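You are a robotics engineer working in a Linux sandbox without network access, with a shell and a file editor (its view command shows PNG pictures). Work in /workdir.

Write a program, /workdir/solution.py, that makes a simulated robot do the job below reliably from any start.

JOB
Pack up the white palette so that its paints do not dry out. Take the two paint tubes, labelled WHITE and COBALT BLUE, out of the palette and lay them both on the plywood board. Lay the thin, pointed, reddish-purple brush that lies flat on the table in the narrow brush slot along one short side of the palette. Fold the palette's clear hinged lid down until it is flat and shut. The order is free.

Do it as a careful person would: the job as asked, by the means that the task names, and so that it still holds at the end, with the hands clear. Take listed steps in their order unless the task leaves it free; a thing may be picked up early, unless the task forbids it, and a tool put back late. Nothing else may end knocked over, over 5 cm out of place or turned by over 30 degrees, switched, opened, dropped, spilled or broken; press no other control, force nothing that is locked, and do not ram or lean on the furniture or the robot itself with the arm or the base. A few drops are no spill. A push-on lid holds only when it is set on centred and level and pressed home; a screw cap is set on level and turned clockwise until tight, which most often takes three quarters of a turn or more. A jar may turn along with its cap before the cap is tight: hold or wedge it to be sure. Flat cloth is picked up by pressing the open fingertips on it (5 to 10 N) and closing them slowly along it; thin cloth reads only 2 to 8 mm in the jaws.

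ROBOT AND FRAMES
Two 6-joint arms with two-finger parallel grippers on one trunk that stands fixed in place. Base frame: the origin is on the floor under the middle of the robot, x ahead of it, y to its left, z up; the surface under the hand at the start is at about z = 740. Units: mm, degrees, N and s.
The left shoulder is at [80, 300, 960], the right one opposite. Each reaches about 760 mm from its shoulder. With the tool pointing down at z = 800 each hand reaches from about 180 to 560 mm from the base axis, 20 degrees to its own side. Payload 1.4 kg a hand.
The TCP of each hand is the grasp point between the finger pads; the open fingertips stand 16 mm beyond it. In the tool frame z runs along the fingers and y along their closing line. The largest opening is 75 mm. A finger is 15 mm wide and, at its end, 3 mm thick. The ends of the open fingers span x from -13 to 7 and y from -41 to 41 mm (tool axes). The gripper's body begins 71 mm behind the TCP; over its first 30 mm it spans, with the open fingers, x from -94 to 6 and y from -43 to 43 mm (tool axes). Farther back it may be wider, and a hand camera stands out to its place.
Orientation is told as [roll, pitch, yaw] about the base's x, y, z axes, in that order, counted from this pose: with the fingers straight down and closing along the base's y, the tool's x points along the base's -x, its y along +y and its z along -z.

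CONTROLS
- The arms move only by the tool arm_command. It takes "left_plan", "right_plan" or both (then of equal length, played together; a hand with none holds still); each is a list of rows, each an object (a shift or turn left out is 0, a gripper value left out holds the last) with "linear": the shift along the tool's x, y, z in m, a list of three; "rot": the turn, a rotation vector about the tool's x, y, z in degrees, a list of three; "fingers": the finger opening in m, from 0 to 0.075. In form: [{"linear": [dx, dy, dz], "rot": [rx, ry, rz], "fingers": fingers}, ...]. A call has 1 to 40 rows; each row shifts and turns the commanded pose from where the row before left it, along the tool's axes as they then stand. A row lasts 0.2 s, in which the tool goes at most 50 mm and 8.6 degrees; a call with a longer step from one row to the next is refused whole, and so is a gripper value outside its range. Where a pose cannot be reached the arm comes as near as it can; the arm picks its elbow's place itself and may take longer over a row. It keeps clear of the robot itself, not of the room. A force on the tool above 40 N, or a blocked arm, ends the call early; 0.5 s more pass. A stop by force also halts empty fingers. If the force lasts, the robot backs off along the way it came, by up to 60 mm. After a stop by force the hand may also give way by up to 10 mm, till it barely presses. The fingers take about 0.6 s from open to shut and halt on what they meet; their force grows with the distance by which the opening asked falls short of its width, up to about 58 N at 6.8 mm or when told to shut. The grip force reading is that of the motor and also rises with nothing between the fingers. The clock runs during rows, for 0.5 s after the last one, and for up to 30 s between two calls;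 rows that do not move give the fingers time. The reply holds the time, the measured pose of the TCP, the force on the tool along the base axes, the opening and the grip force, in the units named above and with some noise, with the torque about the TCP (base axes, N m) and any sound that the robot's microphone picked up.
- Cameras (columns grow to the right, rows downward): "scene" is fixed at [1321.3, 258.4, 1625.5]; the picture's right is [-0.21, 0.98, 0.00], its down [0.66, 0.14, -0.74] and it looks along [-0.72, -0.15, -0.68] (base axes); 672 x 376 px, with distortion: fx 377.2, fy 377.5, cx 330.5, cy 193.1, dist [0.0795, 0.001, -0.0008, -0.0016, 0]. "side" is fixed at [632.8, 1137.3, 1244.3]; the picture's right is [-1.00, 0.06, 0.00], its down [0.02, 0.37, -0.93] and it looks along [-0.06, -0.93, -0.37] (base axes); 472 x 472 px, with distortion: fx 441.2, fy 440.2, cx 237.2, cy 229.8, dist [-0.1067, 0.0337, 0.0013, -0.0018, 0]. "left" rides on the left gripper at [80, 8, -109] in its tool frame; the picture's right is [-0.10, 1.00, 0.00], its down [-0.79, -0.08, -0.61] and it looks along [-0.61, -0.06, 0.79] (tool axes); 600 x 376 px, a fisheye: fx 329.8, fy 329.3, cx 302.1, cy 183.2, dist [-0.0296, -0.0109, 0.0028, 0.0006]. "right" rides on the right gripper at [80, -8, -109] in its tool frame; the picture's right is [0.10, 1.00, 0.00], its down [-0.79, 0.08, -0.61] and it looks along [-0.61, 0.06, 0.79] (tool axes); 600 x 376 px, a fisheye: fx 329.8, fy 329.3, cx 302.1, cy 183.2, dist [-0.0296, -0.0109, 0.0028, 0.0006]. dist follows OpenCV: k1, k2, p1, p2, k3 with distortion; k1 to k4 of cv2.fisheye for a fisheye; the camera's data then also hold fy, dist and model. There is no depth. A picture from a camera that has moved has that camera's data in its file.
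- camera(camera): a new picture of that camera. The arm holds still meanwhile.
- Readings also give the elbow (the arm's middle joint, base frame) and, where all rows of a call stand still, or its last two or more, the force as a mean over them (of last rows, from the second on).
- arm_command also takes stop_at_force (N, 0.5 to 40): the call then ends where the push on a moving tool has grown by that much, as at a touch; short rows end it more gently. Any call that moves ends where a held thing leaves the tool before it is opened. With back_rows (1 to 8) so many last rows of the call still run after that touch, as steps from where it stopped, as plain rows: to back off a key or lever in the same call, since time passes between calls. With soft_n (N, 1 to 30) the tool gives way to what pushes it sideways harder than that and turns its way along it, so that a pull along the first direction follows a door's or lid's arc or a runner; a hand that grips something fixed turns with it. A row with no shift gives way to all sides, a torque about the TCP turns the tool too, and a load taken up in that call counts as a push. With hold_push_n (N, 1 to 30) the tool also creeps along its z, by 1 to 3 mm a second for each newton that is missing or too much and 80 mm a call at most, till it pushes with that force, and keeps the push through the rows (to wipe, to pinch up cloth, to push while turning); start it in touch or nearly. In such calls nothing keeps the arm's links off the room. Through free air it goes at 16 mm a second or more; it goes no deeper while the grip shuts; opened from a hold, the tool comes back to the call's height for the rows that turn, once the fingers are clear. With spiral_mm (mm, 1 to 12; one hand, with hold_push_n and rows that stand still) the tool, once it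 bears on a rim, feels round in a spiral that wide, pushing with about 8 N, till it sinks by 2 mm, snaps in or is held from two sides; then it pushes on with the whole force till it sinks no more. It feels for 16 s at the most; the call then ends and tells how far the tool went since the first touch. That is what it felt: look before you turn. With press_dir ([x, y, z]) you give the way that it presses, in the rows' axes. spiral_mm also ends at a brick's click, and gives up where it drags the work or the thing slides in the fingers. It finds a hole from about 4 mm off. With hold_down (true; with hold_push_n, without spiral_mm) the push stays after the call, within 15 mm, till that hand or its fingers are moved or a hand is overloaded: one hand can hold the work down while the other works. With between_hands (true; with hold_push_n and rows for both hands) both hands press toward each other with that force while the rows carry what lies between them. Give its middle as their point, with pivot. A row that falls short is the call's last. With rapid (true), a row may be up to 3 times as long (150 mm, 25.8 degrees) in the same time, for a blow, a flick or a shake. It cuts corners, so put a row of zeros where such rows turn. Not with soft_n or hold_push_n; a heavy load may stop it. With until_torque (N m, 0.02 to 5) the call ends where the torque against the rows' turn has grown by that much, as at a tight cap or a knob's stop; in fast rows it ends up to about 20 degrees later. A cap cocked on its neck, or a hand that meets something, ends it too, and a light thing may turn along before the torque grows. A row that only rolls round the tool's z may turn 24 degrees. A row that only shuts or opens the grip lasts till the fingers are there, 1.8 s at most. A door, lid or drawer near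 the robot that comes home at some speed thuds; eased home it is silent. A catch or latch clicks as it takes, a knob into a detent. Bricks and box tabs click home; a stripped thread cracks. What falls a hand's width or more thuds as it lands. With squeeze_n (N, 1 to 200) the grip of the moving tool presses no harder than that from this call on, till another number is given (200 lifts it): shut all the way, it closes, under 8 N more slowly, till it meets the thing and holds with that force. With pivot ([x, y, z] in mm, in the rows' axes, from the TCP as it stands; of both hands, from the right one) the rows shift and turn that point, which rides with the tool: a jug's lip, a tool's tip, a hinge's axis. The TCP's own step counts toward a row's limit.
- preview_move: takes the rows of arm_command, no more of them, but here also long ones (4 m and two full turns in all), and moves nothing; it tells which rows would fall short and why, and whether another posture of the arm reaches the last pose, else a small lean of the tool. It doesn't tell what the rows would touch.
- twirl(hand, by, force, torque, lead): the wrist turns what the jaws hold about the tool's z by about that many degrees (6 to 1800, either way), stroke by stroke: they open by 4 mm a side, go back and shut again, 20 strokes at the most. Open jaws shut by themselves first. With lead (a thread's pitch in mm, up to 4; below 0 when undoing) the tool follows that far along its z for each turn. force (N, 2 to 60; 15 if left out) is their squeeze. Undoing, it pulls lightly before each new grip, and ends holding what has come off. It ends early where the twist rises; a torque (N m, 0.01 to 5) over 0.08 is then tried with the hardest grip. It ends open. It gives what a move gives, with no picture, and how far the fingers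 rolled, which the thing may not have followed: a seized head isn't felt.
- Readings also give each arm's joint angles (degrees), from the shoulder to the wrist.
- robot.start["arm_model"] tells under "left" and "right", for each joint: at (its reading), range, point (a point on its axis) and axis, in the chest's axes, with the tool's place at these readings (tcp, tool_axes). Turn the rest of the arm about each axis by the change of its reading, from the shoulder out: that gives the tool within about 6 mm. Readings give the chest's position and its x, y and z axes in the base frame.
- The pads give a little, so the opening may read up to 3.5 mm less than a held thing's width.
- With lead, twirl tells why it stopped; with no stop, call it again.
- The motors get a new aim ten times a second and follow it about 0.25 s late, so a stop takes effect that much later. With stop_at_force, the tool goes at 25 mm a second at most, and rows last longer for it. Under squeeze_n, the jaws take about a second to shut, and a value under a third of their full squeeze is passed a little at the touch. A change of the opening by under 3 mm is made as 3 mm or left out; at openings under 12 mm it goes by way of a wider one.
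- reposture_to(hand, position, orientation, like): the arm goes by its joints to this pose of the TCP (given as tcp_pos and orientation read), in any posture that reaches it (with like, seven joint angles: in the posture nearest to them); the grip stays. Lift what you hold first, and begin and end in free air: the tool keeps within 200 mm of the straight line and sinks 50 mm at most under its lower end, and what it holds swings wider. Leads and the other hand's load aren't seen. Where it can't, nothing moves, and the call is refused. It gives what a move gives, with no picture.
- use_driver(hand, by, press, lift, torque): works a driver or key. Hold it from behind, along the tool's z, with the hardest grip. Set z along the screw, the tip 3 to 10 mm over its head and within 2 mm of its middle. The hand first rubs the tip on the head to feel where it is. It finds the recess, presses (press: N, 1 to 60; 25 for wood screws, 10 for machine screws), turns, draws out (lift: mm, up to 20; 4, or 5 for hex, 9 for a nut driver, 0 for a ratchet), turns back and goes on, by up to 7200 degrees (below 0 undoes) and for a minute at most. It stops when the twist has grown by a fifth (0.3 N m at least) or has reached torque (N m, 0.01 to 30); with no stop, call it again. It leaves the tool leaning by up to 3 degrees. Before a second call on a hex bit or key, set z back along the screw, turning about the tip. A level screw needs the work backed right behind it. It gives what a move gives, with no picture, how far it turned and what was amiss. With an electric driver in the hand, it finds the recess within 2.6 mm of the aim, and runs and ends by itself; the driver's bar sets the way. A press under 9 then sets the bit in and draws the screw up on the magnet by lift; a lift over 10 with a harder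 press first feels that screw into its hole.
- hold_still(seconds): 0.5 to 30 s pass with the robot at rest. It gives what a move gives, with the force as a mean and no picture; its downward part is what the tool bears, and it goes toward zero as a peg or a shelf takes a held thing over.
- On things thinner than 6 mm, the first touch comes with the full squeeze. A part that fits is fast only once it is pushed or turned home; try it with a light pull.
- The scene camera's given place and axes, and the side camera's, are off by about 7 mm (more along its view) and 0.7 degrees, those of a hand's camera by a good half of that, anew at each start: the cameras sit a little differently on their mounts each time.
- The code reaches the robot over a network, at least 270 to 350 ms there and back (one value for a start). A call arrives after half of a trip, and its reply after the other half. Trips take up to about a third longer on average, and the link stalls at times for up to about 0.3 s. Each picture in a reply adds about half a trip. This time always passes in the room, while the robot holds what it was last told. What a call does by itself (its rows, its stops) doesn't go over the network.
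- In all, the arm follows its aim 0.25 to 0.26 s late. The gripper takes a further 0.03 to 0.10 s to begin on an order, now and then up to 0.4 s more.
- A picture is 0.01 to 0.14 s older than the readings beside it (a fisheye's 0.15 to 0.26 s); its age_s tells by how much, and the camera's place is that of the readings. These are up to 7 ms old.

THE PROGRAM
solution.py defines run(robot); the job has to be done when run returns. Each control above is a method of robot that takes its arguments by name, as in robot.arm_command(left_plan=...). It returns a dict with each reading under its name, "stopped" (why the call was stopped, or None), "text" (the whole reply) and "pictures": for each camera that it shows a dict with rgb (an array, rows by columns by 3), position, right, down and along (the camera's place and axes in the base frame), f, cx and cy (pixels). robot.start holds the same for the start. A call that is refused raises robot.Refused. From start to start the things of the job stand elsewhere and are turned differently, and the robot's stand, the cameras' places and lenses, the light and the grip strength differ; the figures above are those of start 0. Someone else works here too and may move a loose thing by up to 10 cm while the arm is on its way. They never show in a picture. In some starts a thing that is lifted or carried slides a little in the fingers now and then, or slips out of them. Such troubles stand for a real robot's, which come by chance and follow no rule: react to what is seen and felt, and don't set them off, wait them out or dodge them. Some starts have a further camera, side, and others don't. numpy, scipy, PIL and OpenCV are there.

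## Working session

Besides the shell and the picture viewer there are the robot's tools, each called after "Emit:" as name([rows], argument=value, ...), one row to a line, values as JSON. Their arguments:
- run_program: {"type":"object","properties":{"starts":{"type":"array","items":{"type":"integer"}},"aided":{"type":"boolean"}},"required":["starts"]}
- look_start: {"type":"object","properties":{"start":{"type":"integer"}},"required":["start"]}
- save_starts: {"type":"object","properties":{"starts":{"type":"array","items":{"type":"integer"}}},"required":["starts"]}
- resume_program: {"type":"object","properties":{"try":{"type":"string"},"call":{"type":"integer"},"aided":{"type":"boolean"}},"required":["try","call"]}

Start 0 reads:
time: 0.0
left_tcp_pos: [396.3, 300.0, 885.5]
left_orientation: [-0.6, 0.2, 0.0]
left_force: [-0.7, -0.6, 0.7]
left_wrist_torque: [-0.01, -0.02, -0.03]
left_finger_gap: 74.9
left_grasp_force: 0.1
left_joint angles: [-0.3, 26.8, 0.0, 93.1, 60.3, 89.4, -0.3]
left_elbow: [198.9, 301.3, 1196.2]
right_tcp_pos: [389.9, -223.7, 885.2]
right_orientation: [-0.2, -0.7, 0.0]
right_force: [-0.2, 0.2, 0.5]
right_wrist_torque: [0.02, -0.01, -0.03]
right_finger_gap: 74.9
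right_grasp_force: 0.1
right_joint angles: [11.7, 26.3, 0.0, 93.8, 59.3, 90.3, 11.7]
right_elbow: [193.9, -272.0, 1196.9]
chest position: [-0.0, -0.0, 960.0]
chest axes: [[1.0, 0.0, 0.0], [0.0, 1.0, 0.0], [0.0, 0.0, 1.0]]
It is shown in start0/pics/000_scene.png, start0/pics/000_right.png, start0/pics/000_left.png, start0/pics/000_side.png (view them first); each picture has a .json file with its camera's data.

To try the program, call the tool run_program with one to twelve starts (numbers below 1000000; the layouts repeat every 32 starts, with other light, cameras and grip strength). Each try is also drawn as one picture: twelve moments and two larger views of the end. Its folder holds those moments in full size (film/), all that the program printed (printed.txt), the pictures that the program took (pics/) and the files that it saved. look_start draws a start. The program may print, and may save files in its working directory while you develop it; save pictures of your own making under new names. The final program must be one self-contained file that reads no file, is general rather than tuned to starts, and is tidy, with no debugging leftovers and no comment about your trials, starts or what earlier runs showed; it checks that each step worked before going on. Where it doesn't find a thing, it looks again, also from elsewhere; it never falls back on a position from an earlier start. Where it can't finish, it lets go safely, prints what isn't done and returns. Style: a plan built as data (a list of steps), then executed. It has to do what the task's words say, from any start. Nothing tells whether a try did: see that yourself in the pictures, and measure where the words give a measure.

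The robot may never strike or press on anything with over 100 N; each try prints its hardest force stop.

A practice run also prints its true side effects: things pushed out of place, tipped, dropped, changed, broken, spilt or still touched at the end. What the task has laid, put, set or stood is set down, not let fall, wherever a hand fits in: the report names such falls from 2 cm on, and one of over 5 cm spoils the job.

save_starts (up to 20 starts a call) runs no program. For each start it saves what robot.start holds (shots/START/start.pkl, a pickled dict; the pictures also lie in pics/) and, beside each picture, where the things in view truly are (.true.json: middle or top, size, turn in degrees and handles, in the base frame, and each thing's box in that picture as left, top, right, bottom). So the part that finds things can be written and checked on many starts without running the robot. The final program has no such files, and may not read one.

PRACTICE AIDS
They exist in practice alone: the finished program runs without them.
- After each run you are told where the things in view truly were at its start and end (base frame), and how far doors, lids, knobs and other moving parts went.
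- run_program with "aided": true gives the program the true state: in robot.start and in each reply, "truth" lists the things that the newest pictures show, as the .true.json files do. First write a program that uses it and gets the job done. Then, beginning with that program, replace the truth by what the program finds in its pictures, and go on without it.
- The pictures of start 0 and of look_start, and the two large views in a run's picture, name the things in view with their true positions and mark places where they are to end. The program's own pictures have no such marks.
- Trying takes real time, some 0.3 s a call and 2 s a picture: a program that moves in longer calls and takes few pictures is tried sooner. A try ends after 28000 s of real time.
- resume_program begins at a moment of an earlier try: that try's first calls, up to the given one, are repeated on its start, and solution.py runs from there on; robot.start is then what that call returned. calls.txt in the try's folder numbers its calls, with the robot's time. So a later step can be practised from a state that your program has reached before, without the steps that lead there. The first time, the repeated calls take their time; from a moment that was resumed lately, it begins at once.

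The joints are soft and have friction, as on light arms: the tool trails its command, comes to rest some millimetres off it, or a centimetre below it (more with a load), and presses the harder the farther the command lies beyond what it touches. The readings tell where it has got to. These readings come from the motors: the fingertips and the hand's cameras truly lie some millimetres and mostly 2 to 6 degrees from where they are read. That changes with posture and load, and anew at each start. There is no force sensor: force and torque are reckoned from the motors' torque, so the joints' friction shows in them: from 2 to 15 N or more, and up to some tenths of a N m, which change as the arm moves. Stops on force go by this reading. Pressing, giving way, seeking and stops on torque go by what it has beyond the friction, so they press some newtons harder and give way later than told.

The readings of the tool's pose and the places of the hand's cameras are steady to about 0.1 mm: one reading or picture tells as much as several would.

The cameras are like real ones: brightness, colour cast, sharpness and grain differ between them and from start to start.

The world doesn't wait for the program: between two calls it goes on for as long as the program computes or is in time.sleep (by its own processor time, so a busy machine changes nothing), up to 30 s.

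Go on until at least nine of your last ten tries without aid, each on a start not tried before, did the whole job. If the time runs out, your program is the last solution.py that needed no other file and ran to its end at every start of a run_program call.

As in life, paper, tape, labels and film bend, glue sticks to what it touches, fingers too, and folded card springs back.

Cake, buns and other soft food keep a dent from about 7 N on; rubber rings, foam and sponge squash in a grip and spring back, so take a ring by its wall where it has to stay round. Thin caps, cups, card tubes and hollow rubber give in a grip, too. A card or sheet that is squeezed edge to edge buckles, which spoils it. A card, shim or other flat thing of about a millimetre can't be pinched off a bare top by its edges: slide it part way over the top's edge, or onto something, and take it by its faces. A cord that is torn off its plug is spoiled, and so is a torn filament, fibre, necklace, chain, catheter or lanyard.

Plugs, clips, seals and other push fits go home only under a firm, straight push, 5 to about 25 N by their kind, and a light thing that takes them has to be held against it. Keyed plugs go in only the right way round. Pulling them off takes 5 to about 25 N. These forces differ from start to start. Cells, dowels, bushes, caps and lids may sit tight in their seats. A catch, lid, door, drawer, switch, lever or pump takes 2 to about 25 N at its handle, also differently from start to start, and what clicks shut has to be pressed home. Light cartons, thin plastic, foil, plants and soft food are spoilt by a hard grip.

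```bash
cd /workdir; ls -laR . | head -50; cat start0/pics/*.json; nproc; free -g; python3 -V; pip list 2>/dev/null
```

```text
.:
total 16
drwxr-xr-x  4 agent agent 4096 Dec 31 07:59 .
drwxr-xr-x 22 root  root  4096 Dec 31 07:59 ..
drwxr-xr-x  2 agent agent 4096 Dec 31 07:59 pics
drwxr-xr-x  3 agent agent 4096 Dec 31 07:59 start0

./pics:
total 8
drwxr-xr-x 2 agent agent 4096 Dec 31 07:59 .
drwxr-xr-x 4 agent agent 4096 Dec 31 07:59 ..

./start0:
total 12
drwxr-xr-x 3 agent agent 4096 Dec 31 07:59 .
drwxr-xr-x 4 agent agent 4096 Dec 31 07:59 ..
drwxr-xr-x 2 agent agent 4096 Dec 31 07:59 pics

./start0/pics:
total 1272
drwxr-xr-x 2 agent agent   4096 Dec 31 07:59 .
drwxr-xr-x 3 agent agent   4096 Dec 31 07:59 ..
-rw-r--r-- 1 agent agent    273 Jan  1  1970 000_left.json
-rw-r--r-- 1 agent agent 302627 Jan  1  1970 000_left.png
-rw-r--r-- 1 agent agent    272 Jan  1  1970 000_right.json
-rw-r--r-- 1 agent agent 321736 Jan  1  1970 000_right.png
-rw-r--r-- 1 agent agent    275 Jan  1  1970 000_scene.json
-rw-r--r-- 1 agent agent 328586 Jan  1  1970 000_scene.png
-rw-r--r-- 1 agent agent    276 Jan  1  1970 000_side.json
-rw-r--r-- 1 agent agent 317499 Jan  1  1970 000_side.png
{"position": [316.0, 309.4, 994.4], "right": [0.0986, 0.9951, -0.0094], "down": [0.7894, -0.0725, 0.6095], "along": [0.6059, -0.0675, -0.7927], "f": 329.8, "cx": 302.1, "cy": 183.2, "fy": 329.3, "dist": [-0.0296, -0.0109, 0.0028, 0.0006], "model": "fisheye", "age_s": 0.16}{"position": [308.7, -231.9, 993.7], "right": [-0.0969, 0.9953, -0.0044], "down": [0.78, 0.0787, 0.6209], "along": [0.6183, 0.0568, -0.7839], "f": 329.8, "cx": 302.1, "cy": 183.2, "fy": 329.3, "dist": [-0.0296, -0.0109, 0.0028, 0.0006], "model": "fisheye", "age_s": 0.179}{"position": [1321.3, 258.4, 1625.5], "right": [-0.2089, 0.9779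, 0.0], "down": [0.6623, 0.1415, -0.7357], "along": [-0.7195, -0.1537, -0.6773], "f": 377.2, "cx": 330.5, "cy": 193.1, "fy": 377.5, "dist": [0.0795, 0.001, -0.0008, -0.0016, 0], "model": "radial", "age_s": 0.031}{"position": [632.8, 1137.3, 1244.3], "right": [-0.9979, 0.0646, 0.0], "down": [0.0237, 0.3666, -0.9301], "along": [-0.0601, -0.9281, -0.3673], "f": 441.2, "cx": 237.2, "cy": 229.8, "fy": 440.2, "dist": [-0.1067, 0.0337, 0.0013, -0.0018, 0], "model": "radial", "age_s": 0.037}2
               total        used        free      shared  buff/cache   available
Mem:               3           0           3           0           0           3
Swap:              0           0           0
Python 3.13.15
```

View /workdir/start0/pics/000_scene.png

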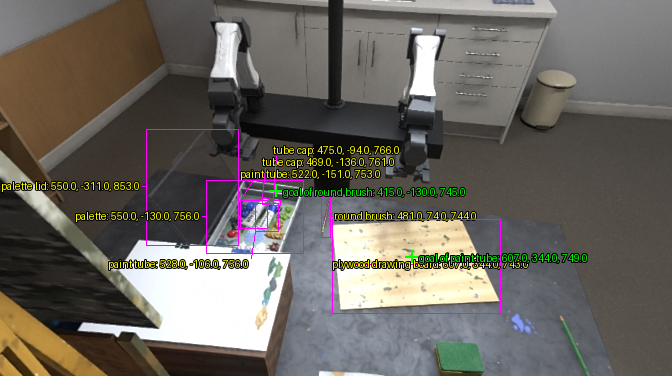

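View /workdir/start0/pics/000_right.png

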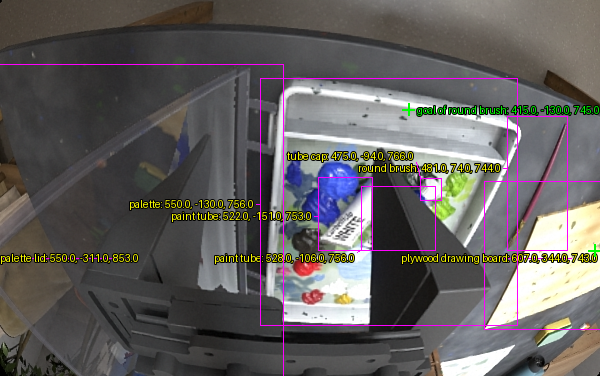

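View /workdir/start0/pics/000_left.png

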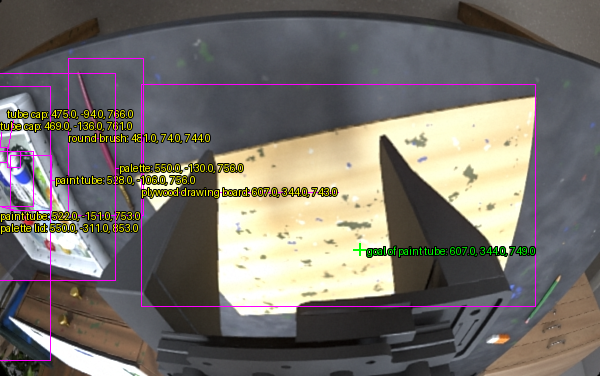

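View /workdir/start0/pics/000_side.png

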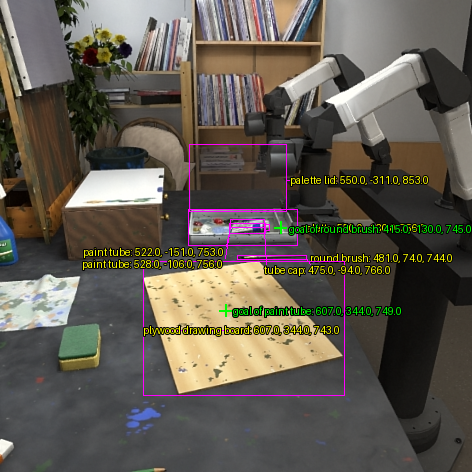

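Emit:
save_starts(starts=[0,1,2,3,4,5,6,7,8,9,10,11,12,13,14,15,16,17,18,19])

```text
shots/0: start.pkl, pics/000_scene.true.json, pics/000_right.true.json, pics/000_left.true.json, pics/000_side.true.json
shots/1: start.pkl, pics/000_scene.true.json, pics/000_right.true.json, pics/000_left.true.json, pics/000_side.true.json
shots/2: start.pkl, pics/000_scene.true.json, pics/000_right.true.json, pics/000_left.true.json, pics/000_side.true.json
shots/3: start.pkl, pics/000_scene.true.json, pics/000_right.true.json, pics/000_left.true.json, pics/000_side.true.json
shots/4: start.pkl, pics/000_scene.true.json, pics/000_right.true.json, pics/000_left.true.json, pics/000_side.true.json
shots/5: start.pkl, pics/000_scene.true.json, pics/000_right.true.json, pics/000_left.true.json, pics/000_side.true.json
shots/6: start.pkl, pics/000_scene.true.json, pics/000_right.true.json, pics/000_left.true.json, pics/000_side.true.json
shots/7: start.pkl, pics/000_scene.true.json, pics/000_right.true.json, pics/000_left.true.json, pics/000_side.true.json
shots/8: start.pkl, pics/000_scene.true.json, pics/000_right.true.json, pics/000_left.true.json, pics/000_side.true.json
shots/9: start.pkl, pics/000_scene.true.json, pics/000_right.true.json, pics/000_left.true.json, pics/000_side.true.json
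shots/10: start.pkl, pics/000_scene.true.json, pics/000_right.true.json, pics/000_left.true.json, pics/000_side.true.json
shots/11: start.pkl, pics/000_scene.true.json, pics/000_right.true.json, pics/000_left.true.json, pics/000_side.true.json
shots/12: start.pkl, pics/000_scene.true.json, pics/000_right.true.json, pics/000_left.true.json, pics/000_side.true.json
shots/13: start.pkl, pics/000_scene.true.json, pics/000_right.true.json, pics/000_left.true.json, pics/000_side.true.json
shots/14: start.pkl, pics/000_scene.true.json, pics/000_right.true.json, pics/000_left.true.json, pics/000_side.true.json
shots/15: start.pkl, pics/000_scene.true.json, pics/000_right.true.json, pics/000_left.true.json, pics/000_side.true.json
shots/16: start.pkl, pics/000_scene.true.json, pics/000_right.true.json, pics/000_left.true.json, pics/000_side.true.json
shots/17: start.pkl, pics/000_scene.true.json, pics/000_right.true.json, pics/000_left.true.json, pics/000_side.true.json
shots/18: start.pkl, pics/000_scene.true.json, pics/000_right.true.json, pics/000_left.true.json, pics/000_side.true.json
shots/19: start.pkl, pics/000_scene.true.json, pics/000_right.true.json, pics/000_left.true.json, pics/000_side.true.json
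```

Emit:
save_starts(starts=[20,21,22,23,24,25,26,27,28,29,30,31,32,33,34,35,36,37,38,39])

```text
shots/20: start.pkl, pics/000_scene.true.json, pics/000_right.true.json, pics/000_left.true.json, pics/000_side.true.json
shots/21: start.pkl, pics/000_scene.true.json, pics/000_right.true.json, pics/000_left.true.json, pics/000_side.true.json
shots/22: start.pkl, pics/000_scene.true.json, pics/000_right.true.json, pics/000_left.true.json, pics/000_side.true.json
shots/23: start.pkl, pics/000_scene.true.json, pics/000_right.true.json, pics/000_left.true.json, pics/000_side.true.json
shots/24: start.pkl, pics/000_scene.true.json, pics/000_right.true.json, pics/000_left.true.json, pics/000_side.true.json
shots/25: start.pkl, pics/000_scene.true.json, pics/000_right.true.json, pics/000_left.true.json, pics/000_side.true.json
shots/26: start.pkl, pics/000_scene.true.json, pics/000_right.true.json, pics/000_left.true.json, pics/000_side.true.json
shots/27: start.pkl, pics/000_scene.true.json, pics/000_right.true.json, pics/000_left.true.json, pics/000_side.true.json
shots/28: start.pkl, pics/000_scene.true.json, pics/000_right.true.json, pics/000_left.true.json, pics/000_side.true.json
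shots/29: start.pkl, pics/000_scene.true.json, pics/000_right.true.json, pics/000_left.true.json, pics/000_side.true.json
shots/30: start.pkl, pics/000_scene.true.json, pics/000_right.true.json, pics/000_left.true.json, pics/000_side.true.json
shots/31: start.pkl, pics/000_scene.true.json, pics/000_right.true.json, pics/000_left.true.json, pics/000_side.true.json
shots/32: start.pkl, pics/000_scene.true.json, pics/000_right.true.json, pics/000_left.true.json, pics/000_side.true.json
shots/33: start.pkl, pics/000_scene.true.json, pics/000_right.true.json, pics/000_left.true.json, pics/000_side.true.json
shots/34: start.pkl, pics/000_scene.true.json, pics/000_right.true.json, pics/000_left.true.json, pics/000_side.true.json
shots/35: start.pkl, pics/000_scene.true.json, pics/000_right.true.json, pics/000_left.true.json, pics/000_side.true.json
shots/36: start.pkl, pics/000_scene.true.json, pics/000_right.true.json, pics/000_left.true.json, pics/000_side.true.json
shots/37: start.pkl, pics/000_scene.true.json, pics/000_right.true.json, pics/000_left.true.json, pics/000_side.true.json
shots/38: start.pkl, pics/000_scene.true.json, pics/000_right.true.json, pics/000_left.true.json, pics/000_side.true.json
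shots/39: start.pkl, pics/000_scene.true.json, pics/000_right.true.json, pics/000_left.true.json, pics/000_side.true.json
```

```bash
cd /workdir; ls -R shots/0; cat shots/0/pics/000_scene.true.json; echo; cat shots/0/pics/000_right.true.json; python3 -c "
import pickle
s=pickle.load(open('shots/0/start.pkl','rb'))
for k,v in s.items():
    if k=='pictures':
        for c,p in v.items(): print(c,{a:(b if a!='rgb' else b.shape) for a,b in p.items()})
    else: print(k,':',v)
import cv2,scipy,numpy;print(cv2.__version__,scipy.__version__,numpy.__version__)
"; python3 -c "import torch"; python3 -c "import sklearn"; python3 -c "import matplotlib"; which gcc g++ cc
```

```text
shots/0:
pics
start.pkl

shots/0/pics:
000_left.json
000_left.png
000_left.true.json
000_right.json
000_right.png
000_right.true.json
000_scene.json
000_scene.png
000_scene.true.json
000_side.json
000_side.png
000_side.true.json
{"time_s": 0.0, "things": [{"name": "round brush", "centre": [481.0, 74.0, 744.0], "size": [191.0, 9.0, 8.0], "yaw": 3.0, "tilt": 60, "foot_top_z": [736.0, 751.0], "box": [321, 196, 330, 237]}, {"name": "palette brush slot", "top": [415.0, -130.0, 745.0], "size": [204.0, 32.0], "yaw": 90.0}, {"name": "paint tube", "centre": [522.0, -151.0, 753.0], "size": [39.0, 26.0, 112.0], "yaw": -106.0, "tilt": 82, "foot_top_z": [733.0, 774.0], "box": [240, 200, 267, 228]}, {"name": "plywood drawing board", "centre": [607.0, 344.0, 743.0], "size": [300.0, 420.0, 6.0], "yaw": -164.0, "tilt": 0, "foot_top_z": [740.0, 746.0], "box": [332, 219, 500, 313]}, {"name": "paint tube", "centre": [528.0, -106.0, 756.0], "size": [39.0, 26.0, 112.0], "yaw": -102.0, "tilt": 79, "foot_top_z": [733.0, 779.0], "box": [255, 203, 278, 231]}, {"name": "palette lid", "centre": [550.0, -311.0, 853.0], "handles":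 [[550.0, -345.0, 965.0]], "moves": "turns", "axis": [1.0, 0.0, 0.0], "pivot": [550.0, -243.0, 753.0], "now": 109.0, "shut_open": [0.0, 109.0], "box": [146, 129, 238, 245]}, {"name": "tube cap", "centre": [469.0, -136.0, 761.0], "size": [18.0, 18.0, 12.0], "yaw": -106.0, "tilt": 82, "foot_top_z": [751.0, 770.0], "box": [262, 198, 269, 204]}, {"name": "tube cap", "centre": [475.0, -94.0, 766.0], "size": [18.0, 18.0, 12.0], "yaw": -102.0, "tilt": 79, "foot_top_z": [756.0, 776.0], "box": [273, 200, 280, 205]}, {"name": "palette", "centre": [550.0, -130.0, 756.0], "size": [214.0, 312.0, 33.0], "yaw": 90.0, "tilt": 0, "foot_top_z": [740.0, 773.0], "box": [206, 180, 303, 253]}]}
{"time_s": 0.0, "things": [{"name": "round brush", "centre": [481.0, 74.0, 744.0], "size": [191.0, 9.0, 8.0], "yaw": 3.0, "tilt": 60, "foot_top_z": [736.0, 751.0], "box": [507, 116, 567, 250]}, {"name": "palette brush slot", "top": [415.0, -130.0, 745.0], "size": [204.0, 32.0], "yaw": 90.0}, {"name": "paint tube", "centre": [522.0, -151.0, 753.0], "size": [39.0, 26.0, 112.0], "yaw": -106.0, "tilt": 82, "foot_top_z": [733.0, 774.0], "box": [318, 177, 372, 250]}, {"name": "plywood drawing board", "centre": [607.0, 344.0, 743.0], "size": [300.0, 420.0, 6.0], "yaw": -164.0, "tilt": 0, "foot_top_z": [740.0, 746.0], "box": [484, 181, 658, 329]}, {"name": "paint tube", "centre": [528.0, -106.0, 756.0], "size": [39.0, 26.0, 112.0], "yaw": -102.0, "tilt": 79, "foot_top_z": [733.0, 779.0], "box": [361, 186, 435, 250]}, {"name": "palette lid", "centre": [550.0, -311.0, 853.0], "handles": [[550.0, -345.0, 965.0]], "moves": "turns", "axis": [1.0, 0.0, 0.0], "pivot": [550.0, -243.0, 753.0], "now": 109.0, "shut_open": [0.0, 109.0], "box": [-30, 64, 283, 453]}, {"name": "tube cap", "centre": [469.0, -136.0, 761.0], "size":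 [18.0, 18.0, 12.0], "yaw": -106.0, "tilt": 82, "foot_top_z": [751.0, 770.0]}, {"name": "tube cap", "centre": [475.0, -94.0, 766.0], "size": [18.0, 18.0, 12.0], "yaw": -102.0, "tilt": 79, "foot_top_z": [756.0, 776.0], "box": [420, 178, 441, 200]}, {"name": "palette", "centre": [550.0, -130.0, 756.0], "size": [214.0, 312.0, 33.0], "yaw": 90.0, "tilt": 0, "foot_top_z": [740.0, 773.0], "box": [260, 78, 517, 325]}]}stopped : None
text : time: 0.0
left_tcp_pos: [396.3, 300.0, 885.5]
left_orientation: [-0.6, 0.2, 0.0]
left_force: [-0.7, -0.6, 0.7]
left_wrist_torque: [-0.01, -0.02, -0.03]
left_finger_gap: 74.9
left_grasp_force: 0.1
left_joint angles: [-0.3, 26.8, 0.0, 93.1, 60.3, 89.4, -0.3]
left_elbow: [198.9, 301.3, 1196.2]
right_tcp_pos: [389.9, -223.7, 885.2]
right_orientation: [-0.2, -0.7, 0.0]
right_force: [-0.2, 0.2, 0.5]
right_wrist_torque: [0.02, -0.01, -0.03]
right_finger_gap: 74.9
right_grasp_force: 0.1
right_joint angles: [11.7, 26.3, 0.0, 93.8, 59.3, 90.3, 11.7]
right_elbow: [193.9, -272.0, 1196.9]
chest position: [-0.0, -0.0, 960.0]
chest axes: [[1.0, 0.0, 0.0], [0.0, 1.0, 0.0], [0.0, 0.0, 1.0]]
time : 0.0
left_tcp_pos : [396.3, 300.0, 885.5]
left_orientation : [-0.6, 0.2, 0.0]
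left_force : [-0.7, -0.6, 0.7]
left_wrist_torque : [-0.01, -0.02, -0.03]
left_finger_gap : 74.9
left_grasp_force : 0.1
left_joint angles : [-0.3, 26.8, 0.0, 93.1, 60.3, 89.4, -0.3]
left_elbow : [198.9, 301.3, 1196.2]
right_tcp_pos : [389.9, -223.7, 885.2]
right_orientation : [-0.2, -0.7, 0.0]
right_force : [-0.2, 0.2, 0.5]
right_wrist_torque : [0.02, -0.01, -0.03]
right_finger_gap : 74.9
right_grasp_force : 0.1
right_joint angles : [11.7, 26.3, 0.0, 93.8, 59.3, 90.3, 11.7]
right_elbow : [193.9, -272.0, 1196.9]
chest position : [-0.0, -0.0, 960.0]
chest axes : [[1.0, 0.0, 0.0], [0.0, 1.0, 0.0], [0.0, 0.0, 1.0]]
scene {'position': array([1321.3,  258.4, 1625.5]), 'right': array([-0.2089,  0.9779,  0.    ]), 'down': array([ 0.6623,  0.1415, -0.7357]), 'along': array([-0.7195, -0.1537, -0.6773]), 'f': 377.2, 'cx': 330.5, 'cy': 193.1, 'fy': 377.5, 'dist': array([ 0.0795,  0.001 , -0.0008, -0.0016,  0.    ]), 'model': 'radial', 'age_s': 0.031, 'rgb': (376, 672, 3)}
right {'position': array([ 308.7, -231.9,  993.7]), 'right': array([-0.0969,  0.9953, -0.0044]), 'down': array([0.78  , 0.0787, 0.6209]), 'along': array([ 0.6183,  0.0568, -0.7839]), 'f': 329.8, 'cx': 302.1, 'cy': 183.2, 'fy': 329.3, 'dist': array([-0.0296, -0.0109,  0.0028,  0.0006]), 'model': 'fisheye', 'age_s': 0.179, 'rgb': (376, 600, 3)}
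left {'position': array([316. , 309.4, 994.4]), 'right': array([ 0.0986,  0.9951, -0.0094]), 'down': array([ 0.7894, -0.0725,  0.6095]), 'along': array([ 0.6059, -0.0675, -0.7927]), 'f': 329.8, 'cx': 302.1, 'cy': 183.2, 'fy': 329.3, 'dist': array([-0.0296, -0.0109,  0.0028,  0.0006]), 'model': 'fisheye', 'age_s': 0.16, 'rgb': (376, 600, 3)}
side {'position': array([ 632.8, 1137.3, 1244.3]), 'right': array([-0.9979,  0.0646,  0.    ]), 'down': array([ 0.0237,  0.3666, -0.9301]), 'along': array([-0.0601, -0.9281, -0.3673]), 'f': 441.2, 'cx': 237.2, 'cy': 229.8, 'fy': 440.2, 'dist': array([-0.1067,  0.0337,  0.0013, -0.0018,  0.    ]), 'model': 'radial', 'age_s': 0.037, 'rgb': (472, 472, 3)}
arm_model : {'left': {'at': [-0.25, 26.78, 0.0, 93.13, 60.31, 89.44, -0.29], 'range': [[-148.0, 173.0], [-88.0, 118.0], [0.0, 0.0], [2.0, 175.0], [-88.0, 88.0], [2.0, 178.0], [-118.0, 118.0]], 'point': [[60.0, 300.0, -40.9], [80.0, 300.1, 0.0], [80.0, 300.1, 0.0], [199.0, 300.6, 235.7], [441.2, 301.6, 165.5], [480.5, 301.8, 91.4], [440.8, 301.3, 56.2]], 'axis': [[0.0, 0.0, -1.0], [-0.0044, 1.0, 0.0], [0.0, 0.0, 0.0], [-0.0044, 1.0, 0.0], [-0.0044, 1.0, 0.0], [1.0, 0.0044, -0.0038], [0.0038, 0.0098, 0.9999]], 'slides': [False, False, False, False, False, False, False], 'tcp': [396.3, 300.1, -74.6], 'tool_axes': [[-1.0, 0.0007, 0.0038], [0.0007, 1.0, -0.0098], [-0.0038, -0.0098, -0.9999]]}, 'right': {'at': [11.68, 26.27, 0.0, 93.79, 59.33, 90.35, 11.68], 'range': [[-148.0, 173.0], [-88.0, 118.0], [0.0, 0.0], [2.0, 175.0], [-88.0, 88.0], [2.0, 178.0], [-118.0, 118.0]], 'point': [[60.0, -300.0, -40.9], [79.6, -295.9, 0.0], [79.6, -295.9, 0.0], [194.0, -272.3, 236.7], [431.1, -223.3, 166.0], [470.6, -215.1, 92.4], [432.3, -223.2, 56.7]], 'axis': [[0.0, 0.0, 1.0], [-0.2025, 0.9793, 0.0], [0.0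, 0.0, 0.0], [-0.2025, 0.9793, 0.0], [-0.2025, 0.9793, 0.0], [-0.9792, -0.2024, -0.0107], [0.0117, -0.0038, -0.9999]], 'slides': [False, False, False, False, False, False, False], 'tcp': [389.8, -223.7, -74.8], 'tool_axes': [[-0.9999, 0.0, -0.0117], [0.0, 1.0, -0.0038], [0.0117, -0.0038, -0.9999]]}}
4.12.0 1.16.1 2.3.5Traceback (most recent call last):
  File "<string>", line 1, in <module>
    import torch
ModuleNotFoundError: No module named 'torch'
Traceback (most recent call last):
  File "<string>", line 1, in <module>
    import sklearn
ModuleNotFoundError: No module named 'sklearn'
Traceback (most recent call last):
  File "<string>", line 1, in <module>
    import matplotlib
ModuleNotFoundError: No module named 'matplotlib'
which: no gcc in (/usr/local/sbin:/usr/local/bin:/usr/sbin:/usr/bin:/sbin:/bin)
which: no g++ in (/usr/local/sbin:/usr/local/bin:/usr/sbin:/usr/bin:/sbin:/bin)
which: no cc in (/usr/local/sbin:/usr/local/bin:/usr/sbin:/usr/bin:/sbin:/bin)
```

```bash
cd /workdir; mkdir -p dev; cat > dev/common.py <<'E'
import pickle, json, glob, numpy as np, cv2, os
def load(s):
    return pickle.load(open(f'/workdir/shots/{s}/start.pkl','rb'))
def truth(s):
    out={}
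    for f in sorted(glob.glob(f'/workdir/shots/{s}/pics/*.true.json')):
        for t in json.load(open(f))['things']:
            t={k:v for k,v in t.items() if k!='box'}
            L=out.setdefault(t['name'],[])
            if t not in L: L.append(t)
    return out
def save(name,rgb): cv2.imwrite(name,cv2.cvtColor(np.ascontiguousarray(rgb),cv2.COLOR_RGB2BGR))
def sheet(ims,cols):
    h=max(i.shape[0] for i in ims); w=max(i.shape[1] for i in ims)
    rows=(len(ims)+cols-1)//cols
    S=np.zeros((rows*h,cols*w,3),np.uint8)
    for k,i in enumerate(ims):
        S[k//cols*h:k//cols*h+i.shape[0],k%cols*w:k%cols*w+i.shape[1]]=i
    return S
E
cd dev; python3 -c "
from common import *
for s in range(40):
    T=truth(s); st=load(s)
    p=T['palette'][0]; l=T['palette lid'][0]; b=T['round brush'][0]; bo=T['plywood drawing board'][0]; sl=T.get('palette brush slot',[{}])[0]
    print(s,'pal',p['centre'],p['yaw'],p['size'],'lid',l['pivot'],l['now'],l['handles'],'slot',sl.get('top'),sl.get('size'))
    print('    brush',b['centre'],b['yaw'],b['size'],'board',bo['centre'],bo['yaw'],bo['size'])
    print('    tubes',[(t['centre'],t['yaw'],t['tilt'],t['size']) for t in T['paint tube']], [k for k in T if k not in ('palette','palette lid','round brush','plywood drawing board','palette brush slot','paint tube','tube cap')])
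    print('    ',st['left_tcp_pos'],st['right_tcp_pos'],st['chest position'],list(st['pictures']),st['pictures']['scene']['position'])
" | sed 's/\.0\b//g'
```

```text
0 pal [550, -130, 756] 90 [214, 312, 33] lid [550, -243, 753] 109 [[550, -345, 965]] slot [415, -130, 745] [204, 32]
    brush [481, 74, 744] 3 [191, 9, 8] board [607, 344, 743] -164 [300, 420, 6]
    tubes [([522, -151, 753], -106, 82, [39, 26, 112]), ([528, -106, 756], -102, 79, [39, 26, 112])] []
     [396.3, 300, 885.5] [389.9, -223.7, 885.2] [-0, -0, 960] ['scene', 'right', 'left', 'side'] [1321.3  258.4 1625.5]
1 pal [499, -31, 756] 90 [214, 312, 33] lid [499, -144, 753] 109 [[499, -246, 965]] slot [363, -31, 745] [204, 32]
    brush [406, 188, 744] 176 [191, 9, 8] board [495, 392, 743] 91 [300, 420, 6]
    tubes [([488, -44, 753], -110, 82, [39, 26, 112]), ([491, 1, 754], -107, 82, [39, 26, 112])] []
     [394.7, 302.8, 887.4] [379.1, -407.9, 885] [0.1, 0, 960.2] ['scene', 'right', 'left', 'side'] [ 873.9 -388.2 1818.1]
2 pal [449, -31, 756] 90 [214, 312, 33] lid [449, -144, 753] 109 [[449, -246, 965]] slot [313, -31, 745] [204, 32]
    brush [457, 140, 744] -144 [191, 9, 8] board [435, 491, 743] -98 [300, 420, 6]
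    tubes [([438, -44, 753], -110, 82, [39, 26, 112]), ([441, 1, 754], -107, 82, [39, 26, 112])] []
     [396.2, 301.5, 886.9] [378.8, -406.7, 883.8] [0, -0.1, 959.9] ['scene', 'right', 'left', 'side'] [1161.4  339.9 1727.3]
3 pal [453, -78, 756] 91 [214, 312, 33] lid [455, -191, 753] 109 [[457, -293, 965]] slot [317, -81, 745] [204, 32]
    brush [446, 116, 744] 27 [191, 9, 8] board [454, 427, 743] 50 [300, 420, 6]
    tubes [([441, -91, 753], -109, 82, [39, 26, 112]), ([444, -46, 754], -106, 82, [39, 26, 112])] ['upper paint drawer', 'lower paint drawer', 'test board']
     [396.7, 300.9, 888.4] [388.8, -219.7, 886.8] [-0, 0.2, 960.1] ['scene', 'right', 'left', 'side'] [1266.3  224.7 1609. ]
4 pal [549, -81, 756] 90 [214, 312, 33] lid [549, -194, 753] 109 [[549, -296, 965]] slot [413, -81, 745] [204, 32]
    brush [594, 93, 744] 161 [191, 9, 8] board [579, 376, 743] 74 [300, 420, 6]
    tubes [([538, -94, 753], -110, 82, [39, 26, 112]), ([541, -49, 754], -107, 82, [39, 26, 112])] []
     [397.9, 300.5, 885.2] [378.9, -409.3, 884.4] [-0, 0, 959.9] ['scene', 'right', 'left', 'side'] [ 173.2 -463.5 1864.4]
5 pal [449, -131, 756] 90 [214, 312, 33] lid [449, -244, 753] 109 [[449, -346, 965]] slot [313, -131, 745] [204, 32]
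    brush [422, 99, 744] -174 [191, 9, 8] board [419, 386, 743] 157 [300, 420, 6]
    tubes [([438, -144, 753], -110, 82, [39, 26, 112]), ([441, -99, 754], -107, 82, [39, 26, 112])] ['upper paint drawer', 'lower paint drawer', 'test board', 'sponge']
     [398.4, 303.4, 885.3] [386.8, -220.6, 884.4] [-0.2, -0.1, 960.1] ['scene', 'right', 'left', 'side'] [1256.2  550.5 1994.2]
6 pal [499, -81, 756] 90 [214, 312, 33] lid [499, -194, 753] 109 [[499, -296, 965]] slot [363, -81, 745] [204, 32]
    brush [453, 86, 744] -178 [191, 9, 8] board [498, 435, 743] 129 [300, 420, 6]
    tubes [([488, -94, 753], -110, 82, [39, 26, 112]), ([491, -49, 754], -107, 82, [39, 26, 112])] []
     [394.4, 299.5, 887] [386.3, -219.3, 886.1] [0.2, 0.1, 960.1] ['scene', 'right', 'left', 'side'] [1042.5  460.9 1837.4]
7 pal [549, -81, 756] 90 [214, 312, 33] lid [549, -194, 753] 109 [[549, -296, 965]] slot [413, -81, 745] [204, 32]
    brush [624, 101, 744] 3 [191, 9, 8] board [594, 403, 743] 22 [300, 420, 6]
    tubes [([538, -94, 753], -110, 82, [39, 26, 112]), ([541, -49, 754], -107, 82, [39, 26, 112])] []
     [396.7, 297.8, 885] [380.1, -406.9, 884.1] [-0.1, 0, 959.9] ['scene', 'right', 'left', 'side'] [ 968.   913.9 1603.2]
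8 pal [549, -81, 756] 90 [214, 312, 33] lid [549, -194, 753] 109 [[549, -296, 965]] slot [413, -81, 745] [204, 32]
    brush [488, 150, 744] -175 [191, 9, 8] board [580, 330, 743] -90 [300, 420, 6]
    tubes [([538, -94, 753], -110, 82, [39, 26, 112]), ([541, -49, 754], -107, 82, [39, 26, 112])] []
     [397.2, 300.2, 884.9] [379.3, -409.4, 884.1] [0.2, -0, 960] ['scene', 'right', 'left', 'side'] [1016.1 -440.6 1734.7]
9 pal [499, -81, 756] 90 [214, 312, 33] lid [499, -194, 753] 109 [[499, -296, 965]] slot [363, -81, 745] [204, 32]
    brush [341, 96, 744] 84 [191, 9, 8] board [551, 428, 743] -178 [300, 420, 6]
    tubes [([488, -94, 753], -110, 82, [39, 26, 112]), ([491, -49, 754], -107, 82, [39, 26, 112])] []
     [399.4, 299.1, 887] [387.8, -221.1, 885.6] [-0.1, 0.1, 959.9] ['scene', 'right', 'left', 'side'] [1024.1  154.9 1839.9]
10 pal [499, -81, 756] 90 [214, 312, 33] lid [499, -194, 753] 109 [[499, -296, 965]] slot [363, -81, 745] [204, 32]
    brush [414, 90, 744] 161 [191, 9, 8] board [532, 393, 743] -81 [300, 420, 6]
    tubes [([488, -94, 753], -110, 82, [39, 26, 112]), ([491, -49, 754], -107, 82, [39, 26, 112])] []
     [397.1, 302.1, 885.8] [385, -222.2, 885.6] [0.1, -0, 960] ['scene', 'right', 'left', 'side'] [1118.4  678.3 1560.1]
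11 pal [549, -81, 756] 90 [214, 312, 33] lid [549, -194, 753] 109 [[549, -296, 965]] slot [413, -81, 745] [204, 32]
    brush [512, 114, 744] 23 [191, 9, 8] board [566, 411, 743] 82 [300, 420, 6]
    tubes [([538, -94, 753], -110, 82, [39, 26, 112]), ([541, -49, 754], -107, 82, [39, 26, 112])] []
     [396.9, 298.7, 885] [378.5, -409.3, 884.1] [0.1, 0, 960.1] ['scene', 'right', 'left', 'side'] [1306.5  398.  1611.4]
12 pal [449, -31, 756] 90 [214, 312, 33] lid [449, -144, 753] 109 [[449, -246, 965]] slot [313, -31, 745] [204, 32]
    brush [334, 113, 744] -178 [191, 9, 8] board [446, 433, 743] 116 [300, 420, 6]
    tubes [([438, -44, 753], -110, 82, [39, 26, 112]), ([441, 1, 754], -107, 82, [39, 26, 112])] []
     [393.2, 299.8, 886.9] [378.3, -407.4, 884.1] [-0, -0, 960] ['scene', 'right', 'left', 'side'] [1271.3  312.7 1628.6]
13 pal [499, -81, 756] 90 [214, 312, 33] lid [499, -194, 753] 109 [[499, -296, 965]] slot [363, -81, 745] [204, 32]
    brush [383, 90, 744] 141 [191, 9, 8] board [463, 336, 743] -92 [300, 420, 6]
    tubes [([478, -96, 753], -106, 82, [39, 26, 112]), ([488, -51, 754], -112, 82, [39, 26, 112])] []
     [398, 299.5, 885.9] [387.3, -221.7, 885.4] [0.1, -0, 960.2] ['scene', 'right', 'left', 'side'] [1019.1  271.3 1734.9]
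14 pal [499, -131, 756] 90 [214, 312, 33] lid [499, -244, 753] 109 [[499, -346, 965]] slot [363, -131, 745] [204, 32]
    brush [505, 46, 744] -179 [191, 9, 8] board [521, 356, 743] -176 [300, 420, 6]
    tubes [([488, -144, 753], -110, 82, [39, 26, 112]), ([491, -99, 754], -107, 82, [39, 26, 112])] []
     [397.4, 302.7, 889.7] [388.1, -221.5, 884.6] [0.1, -0.2, 960.1] ['scene', 'right', 'left', 'side'] [1282.2  300.5 1504.9]
15 pal [549, -81, 756] 90 [214, 312, 33] lid [549, -194, 753] 109 [[549, -296, 965]] slot [413, -81, 745] [204, 32]
    brush [542, 57, 744] -4 [191, 9, 8] board [614, 356, 743] 173 [300, 420, 6]
    tubes [([538, -94, 753], -110, 82, [39, 26, 112]), ([541, -49, 754], -107, 82, [39, 26, 112])] []
     [398.7, 302.9, 885] [377.9, -409.6, 884.3] [0, 0.1, 960] ['scene', 'right', 'left', 'side'] [ 908.1  775.2 1696.6]
16 pal [449, -81, 756] 90 [214, 312, 33] lid [449, -194, 753] 109 [[449, -296, 965]] slot [313, -81, 745] [204, 32]
    brush [501, 153, 744] 5 [191, 9, 8] board [478, 342, 743] 94 [300, 420, 6]
    tubes [([438, -94, 753], -110, 82, [39, 26, 112]), ([441, -49, 754], -107, 82, [39, 26, 112])] ['upper paint drawer', 'lower paint drawer', 'test board']
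     [397.7, 302.7, 886.7] [388.1, -219.6, 885.6] [-0.1, 0.1, 960] ['scene', 'right', 'left', 'side'] [1025.6 -200.  1701.1]
17 pal [549, -31, 756] 90 [214, 312, 33] lid [549, -144, 753] 109 [[549, -246, 965]] slot [413, -31, 745] [204, 32]
    brush [543, 137, 744] -178 [191, 9, 8] board [558, 483, 743] -85 [300, 420, 6]
    tubes [([538, -44, 753], -110, 82, [39, 26, 112]), ([541, 1, 754], -107, 82, [39, 26, 112])] []
     [398.9, 299.7, 885.8] [376.1, -405.7, 885] [0, -0.2, 959.9] ['scene', 'right', 'left', 'side'] [ 254.4 -601.6 1791.3]
18 pal [550, -81, 758] 90 [214, 312, 33] lid [550, -194, 753] 109 [[550, -300, 963]] slot [415, -81, 747] [204, 32]
    brush [605, 74, 744] 41 [191, 9, 8] board [554, 456, 743] 159 [300, 420, 6]
    tubes [([529, -98, 755], -109, 82, [39, 26, 112]), ([536, -52, 756], -117, 81, [39, 26, 112])] []
     [397.4, 296.7, 884.1] [378.4, -409.2, 884.1] [0.1, 0.1, 959.9] ['scene', 'right', 'left', 'side'] [1222.9  466.3 1753.8]
19 pal [549, -81, 756] 90 [214, 312, 33] lid [549, -194, 753] 109 [[549, -296, 965]] slot [413, -81, 745] [204, 32]
    brush [499, 123, 744] -24 [191, 9, 8] board [580, 330, 743] -90 [300, 420, 6]
    tubes [([538, -94, 753], -110, 82, [39, 26, 112]), ([541, -49, 754], -107, 82, [39, 26, 112])] []
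     [398.9, 299.4, 886.1] [378.4, -410.3, 885.3] [-0.1, 0.1, 960.2] ['scene', 'right', 'left', 'side'] [1116.9  445.1 1698.1]
20 pal [449, -81, 756] 90 [214, 312, 33] lid [449, -194, 753] 109 [[449, -296, 965]] slot [313, -81, 745] [204, 32]
    brush [530, 138, 744] 166 [191, 9, 8] board [480, 330, 743] -90 [300, 420, 6]
    tubes [([438, -94, 753], -110, 82, [39, 26, 112]), ([441, -49, 754], -107, 82, [39, 26, 112])] ['upper paint drawer', 'lower paint drawer', 'test board']
     [396.8, 299.5, 887.5] [388.9, -221.3, 886.7] [-0, 0.1, 959.9] ['scene', 'right', 'left', 'side'] [1418.3  537.  1719.3]
21 pal [499, -82, 756] 90 [214, 312, 33] lid [500, -195, 753] 109 [[501, -297, 965]] slot [364, -83, 745] [204, 32]
    brush [399, 108, 744] 175 [191, 9, 8] board [528, 456, 743] -82 [300, 420, 6]
    tubes [([488, -95, 753], -110, 82, [39, 26, 112]), ([491, -49, 754], -107, 82, [39, 26, 112])] []
     [398.5, 299.7, 886.8] [388.8, -221, 885.4] [-0.1, -0.2, 960.1] ['scene', 'right', 'left', 'side'] [1447.7  419.1 1937.5]
22 pal [450, -83, 758] 90 [214, 312, 33] lid [450, -195, 753] 109 [[450, -301, 964]] slot [315, -82, 747] [204, 32]
    brush [506, 79, 744] 138 [191, 9, 8] board [495, 464, 743] 175 [300, 420, 6]
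    tubes [([435, -106, 755], -100, 82, [39, 26, 112]), ([442, -54, 756], -114, 82, [39, 26, 112])] ['upper paint drawer', 'lower paint drawer', 'test board']
     [398.4, 302.3, 887] [388.9, -220.9, 886.4] [-0.1, 0.1, 960] ['scene', 'right', 'left', 'side'] [1434.6  312.5 1909.4]
23 pal [449, -81, 756] 90 [214, 312, 33] lid [449, -194, 753] 109 [[449, -296, 965]] slot [313, -81, 745] [204, 32]
    brush [392, 86, 744] 154 [191, 9, 8] board [479, 458, 743] 179 [300, 420, 6]
    tubes [([438, -94, 753], -110, 82, [39, 26, 112]), ([441, -49, 754], -107, 82, [39, 26, 112])] ['upper paint drawer', 'lower paint drawer', 'test board']
     [399.6, 299.9, 887.2] [387.5, -219.8, 886.1] [-0.2, -0.2, 960] ['scene', 'right', 'left', 'side'] [1007.6 -325.8 1633.1]
24 pal [499, -131, 756] 90 [214, 312, 33] lid [499, -244, 753] 109 [[499, -346, 965]] slot [363, -131, 745] [204, 32]
    brush [569, 5, 744] -173 [191, 9, 8] board [452, 331, 743] 171 [300, 420, 6]
    tubes [([488, -144, 753], -110, 82, [39, 26, 112]), ([491, -99, 754], -107, 82, [39, 26, 112])] []
     [396.5, 300.5, 887.8] [387.5, -221.9, 884.7] [0.1, -0, 960] ['scene', 'right', 'left', 'side'] [ 772.   947.6 1991.6]
25 pal [499, -31, 756] 90 [214, 312, 33] lid [499, -144, 753] 109 [[499, -246, 965]] slot [363, -31, 745] [204, 32]
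    brush [491, 116, 744] 22 [191, 9, 8] board [508, 427, 743] 175 [300, 420, 6]
    tubes [([488, -44, 753], -110, 82, [39, 26, 112]), ([491, 1, 754], -107, 82, [39, 26, 112])] []
     [396.7, 299.6, 885.9] [380.6, -410.1, 885.5] [0.1, 0, 960.1] ['scene', 'right', 'left', 'side'] [1080.   214.4 1827.4]
26 pal [500, -82, 758] 90 [214, 312, 33] lid [499, -195, 753] 109 [[499, -300, 964]] slot [364, -81, 747] [204, 32]
    brush [394, 86, 744] 134 [191, 9, 8] board [530, 330, 743] -90 [300, 420, 6]
    tubes [([485, -99, 755], -107, 82, [39, 26, 112]), ([483, -50, 756], -115, 81, [39, 26, 112])] []
     [396.9, 300.2, 888.8] [392.7, -220.9, 888.1] [0.1, -0.2, 960] ['scene', 'right', 'left', 'side'] [1492.   534.9 1685.7]
27 pal [549, -81, 756] 90 [214, 312, 33] lid [549, -194, 753] 109 [[549, -296, 965]] slot [413, -81, 745] [204, 32]
    brush [476, 101, 744] 171 [191, 9, 8] board [529, 423, 743] -97 [300, 420, 6]
    tubes [([538, -94, 753], -110, 82, [39, 26, 112]), ([541, -49, 754], -107, 82, [39, 26, 112])] []
     [399.7, 299.6, 885.1] [377.5, -408.1, 884.4] [0.1, -0.1, 959.8] ['scene', 'right', 'left', 'side'] [1135.5  255.2 1811.5]
28 pal [499, -83, 758] 89 [214, 312, 33] lid [498, -195, 753] 109 [[497, -301, 963]] slot [364, -81, 747] [204, 32]
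    brush [375, 72, 744] 142 [191, 9, 8] board [487, 425, 743] -9 [300, 420, 6]
    tubes [([474, -105, 755], -103, 82, [39, 26, 112]), ([481, -52, 757], -118, 81, [39, 26, 112])] []
     [398.1, 302.3, 885.7] [383.6, -220, 885.3] [-0.1, 0.1, 959.9] ['scene', 'right', 'left', 'side'] [1251.4  206.  1582.9]
29 pal [557, -77, 756] 94 [214, 312, 33] lid [564, -190, 753] 109 [[571, -292, 965]] slot [421, -86, 745] [204, 32]
    brush [433, 43, 744] -172 [191, 9, 8] board [623, 361, 743] 178 [300, 420, 6]
    tubes [([546, -91, 753], -107, 82, [39, 26, 112]), ([546, -46, 754], -103, 82, [39, 26, 112])] []
     [396.8, 299.4, 884.6] [378.8, -409.3, 882.3] [0, 0.1, 959.9] ['scene', 'right', 'left', 'side'] [1112.2  697.2 1590.1]
30 pal [549, -81, 756] 90 [214, 312, 33] lid [549, -194, 753] 109 [[549, -296, 965]] slot [413, -81, 745] [204, 32]
    brush [466, 78, 744] 172 [191, 9, 8] board [584, 435, 743] -19 [300, 420, 6]
    tubes [([538, -94, 753], -110, 82, [39, 26, 112]), ([541, -49, 754], -107, 82, [39, 26, 112])] []
     [398.3, 302.7, 884.7] [374.5, -408.2, 884.2] [-0.1, -0.1, 960.1] ['scene', 'right', 'left', 'side'] [1316.3  599.7 2103.1]
31 pal [499, -31, 756] 90 [214, 312, 33] lid [499, -144, 753] 109 [[499, -246, 965]] slot [363, -31, 745] [204, 32]
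    brush [495, 124, 744] 164 [191, 9, 8] board [522, 432, 743] -173 [300, 420, 6]
    tubes [([488, -44, 753], -110, 82, [39, 26, 112]), ([491, 1, 754], -107, 82, [39, 26, 112])] []
     [397.8, 300.8, 886.2] [379.3, -409.6, 885.4] [0.1, 0.2, 960] ['scene', 'right', 'left', 'side'] [1309.7  328.4 1577.9]
32 pal [550, -130, 756] 90 [214, 312, 33] lid [550, -243, 753] 109 [[550, -345, 965]] slot [415, -130, 745] [204, 32]
    brush [481, 74, 744] 3 [191, 9, 8] board [607, 344, 743] -164 [300, 420, 6]
    tubes [([522, -151, 753], -106, 82, [39, 26, 112]), ([528, -106, 756], -102, 79, [39, 26, 112])] []
     [396.5, 300, 885.7] [390, -223.8, 885] [0.1, 0.1, 960.1] ['scene', 'right', 'left', 'side'] [1198.4  259.6 1760.6]
33 pal [499, -31, 756] 90 [214, 312, 33] lid [499, -144, 753] 109 [[499, -246, 965]] slot [363, -31, 745] [204, 32]
    brush [406, 188, 744] 176 [191, 9, 8] board [495, 392, 743] 91 [300, 420, 6]
    tubes [([488, -44, 753], -110, 82, [39, 26, 112]), ([491, 1, 754], -107, 82, [39, 26, 112])] []
     [395.8, 300.6, 887.1] [379, -408, 884.9] [-0.1, -0.1, 960.1] ['scene', 'right', 'left', 'side'] [1225.  -331.7 2060.5]
34 pal [449, -31, 756] 90 [214, 312, 33] lid [449, -144, 753] 109 [[449, -246, 965]] slot [313, -31, 745] [204, 32]
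    brush [457, 140, 744] -144 [191, 9, 8] board [435, 491, 743] -98 [300, 420, 6]
    tubes [([438, -44, 753], -110, 82, [39, 26, 112]), ([441, 1, 754], -107, 82, [39, 26, 112])] []
     [396.2, 302.9, 887.3] [378.8, -409, 885.1] [-0, -0.3, 960.1] ['scene', 'right', 'left', 'side'] [1151.7  648.5 1570.1]
35 pal [449, -81, 756] 90 [214, 312, 33] lid [449, -194, 753] 109 [[449, -296, 965]] slot [313, -81, 745] [204, 32]
    brush [446, 116, 744] 27 [191, 9, 8] board [454, 427, 743] 50 [300, 420, 6]
    tubes [([438, -94, 753], -110, 82, [39, 26, 112]), ([441, -49, 754], -107, 82, [39, 26, 112])] ['upper paint drawer', 'lower paint drawer', 'test board']
     [397.3, 302.9, 887.1] [389.7, -220.8, 886.3] [0.1, -0, 959.9] ['scene', 'right', 'left', 'side'] [1743.7  536.3 2161.8]
36 pal [549, -81, 756] 90 [214, 312, 33] lid [549, -194, 753] 109 [[549, -296, 965]] slot [413, -81, 745] [204, 32]
    brush [594, 93, 744] 161 [191, 9, 8] board [579, 376, 743] 74 [300, 420, 6]
    tubes [([538, -94, 753], -110, 82, [39, 26, 112]), ([541, -49, 754], -107, 82, [39, 26, 112])] []
     [397.7, 302.2, 885] [378.7, -409.4, 884.5] [-0.1, -0.1, 959.9] ['scene', 'right', 'left', 'side'] [1024.5  598.4 1780.3]
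37 pal [449, -131, 756] 90 [214, 312, 33] lid [449, -244, 753] 109 [[449, -346, 965]] slot [313, -131, 745] [204, 32]
    brush [422, 99, 744] -174 [191, 9, 8] board [419, 386, 743] 157 [300, 420, 6]
    tubes [([438, -144, 753], -110, 82, [39, 26, 112]), ([441, -99, 754], -107, 82, [39, 26, 112])] ['upper paint drawer', 'lower paint drawer', 'test board', 'sponge']
     [398.2, 300.9, 884.4] [388.6, -223.6, 875] [-0.1, 0.1, 959.9] ['scene', 'right', 'left', 'side'] [1136.9  310.2 1685.4]
38 pal [499, -82, 756] 90 [214, 312, 33] lid [500, -195, 753] 109 [[501, -297, 965]] slot [364, -83, 745] [204, 32]
    brush [453, 86, 744] -178 [191, 9, 8] board [498, 435, 743] 129 [300, 420, 6]
    tubes [([488, -95, 753], -110, 82, [39, 26, 112]), ([491, -50, 754], -107, 82, [39, 26, 112])] []
     [394.1, 299.6, 886.9] [389.3, -220.9, 885.5] [-0, -0, 960.1] ['scene', 'right', 'left', 'side'] [1029.7  396.1 1863.9]
39 pal [549, -81, 756] 90 [214, 312, 33] lid [549, -194, 753] 109 [[549, -296, 965]] slot [413, -81, 745] [204, 32]
    brush [624, 101, 744] 3 [191, 9, 8] board [594, 403, 743] 22 [300, 420, 6]
    tubes [([538, -94, 753], -110, 82, [39, 26, 112]), ([541, -49, 754], -107, 82, [39, 26, 112])] []
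     [396.7, 302, 885.2] [380, -405.9, 884.3] [-0.1, -0.1, 960] ['scene', 'right', 'left', 'side'] [1138.6  261.9 1876.1]
```

```bash
cd /workdir/dev; python3 -c "
from common import *
ims=[]
for s in range(12):
    im=load(s)['pictures']['scene']['rgb'].copy(); cv2.putText(im,str(s),(5,25),0,1,(255,255,0),2); ims.append(im)
save('sc.png',sheet(ims,3))
"
```

```text
(no output)
```

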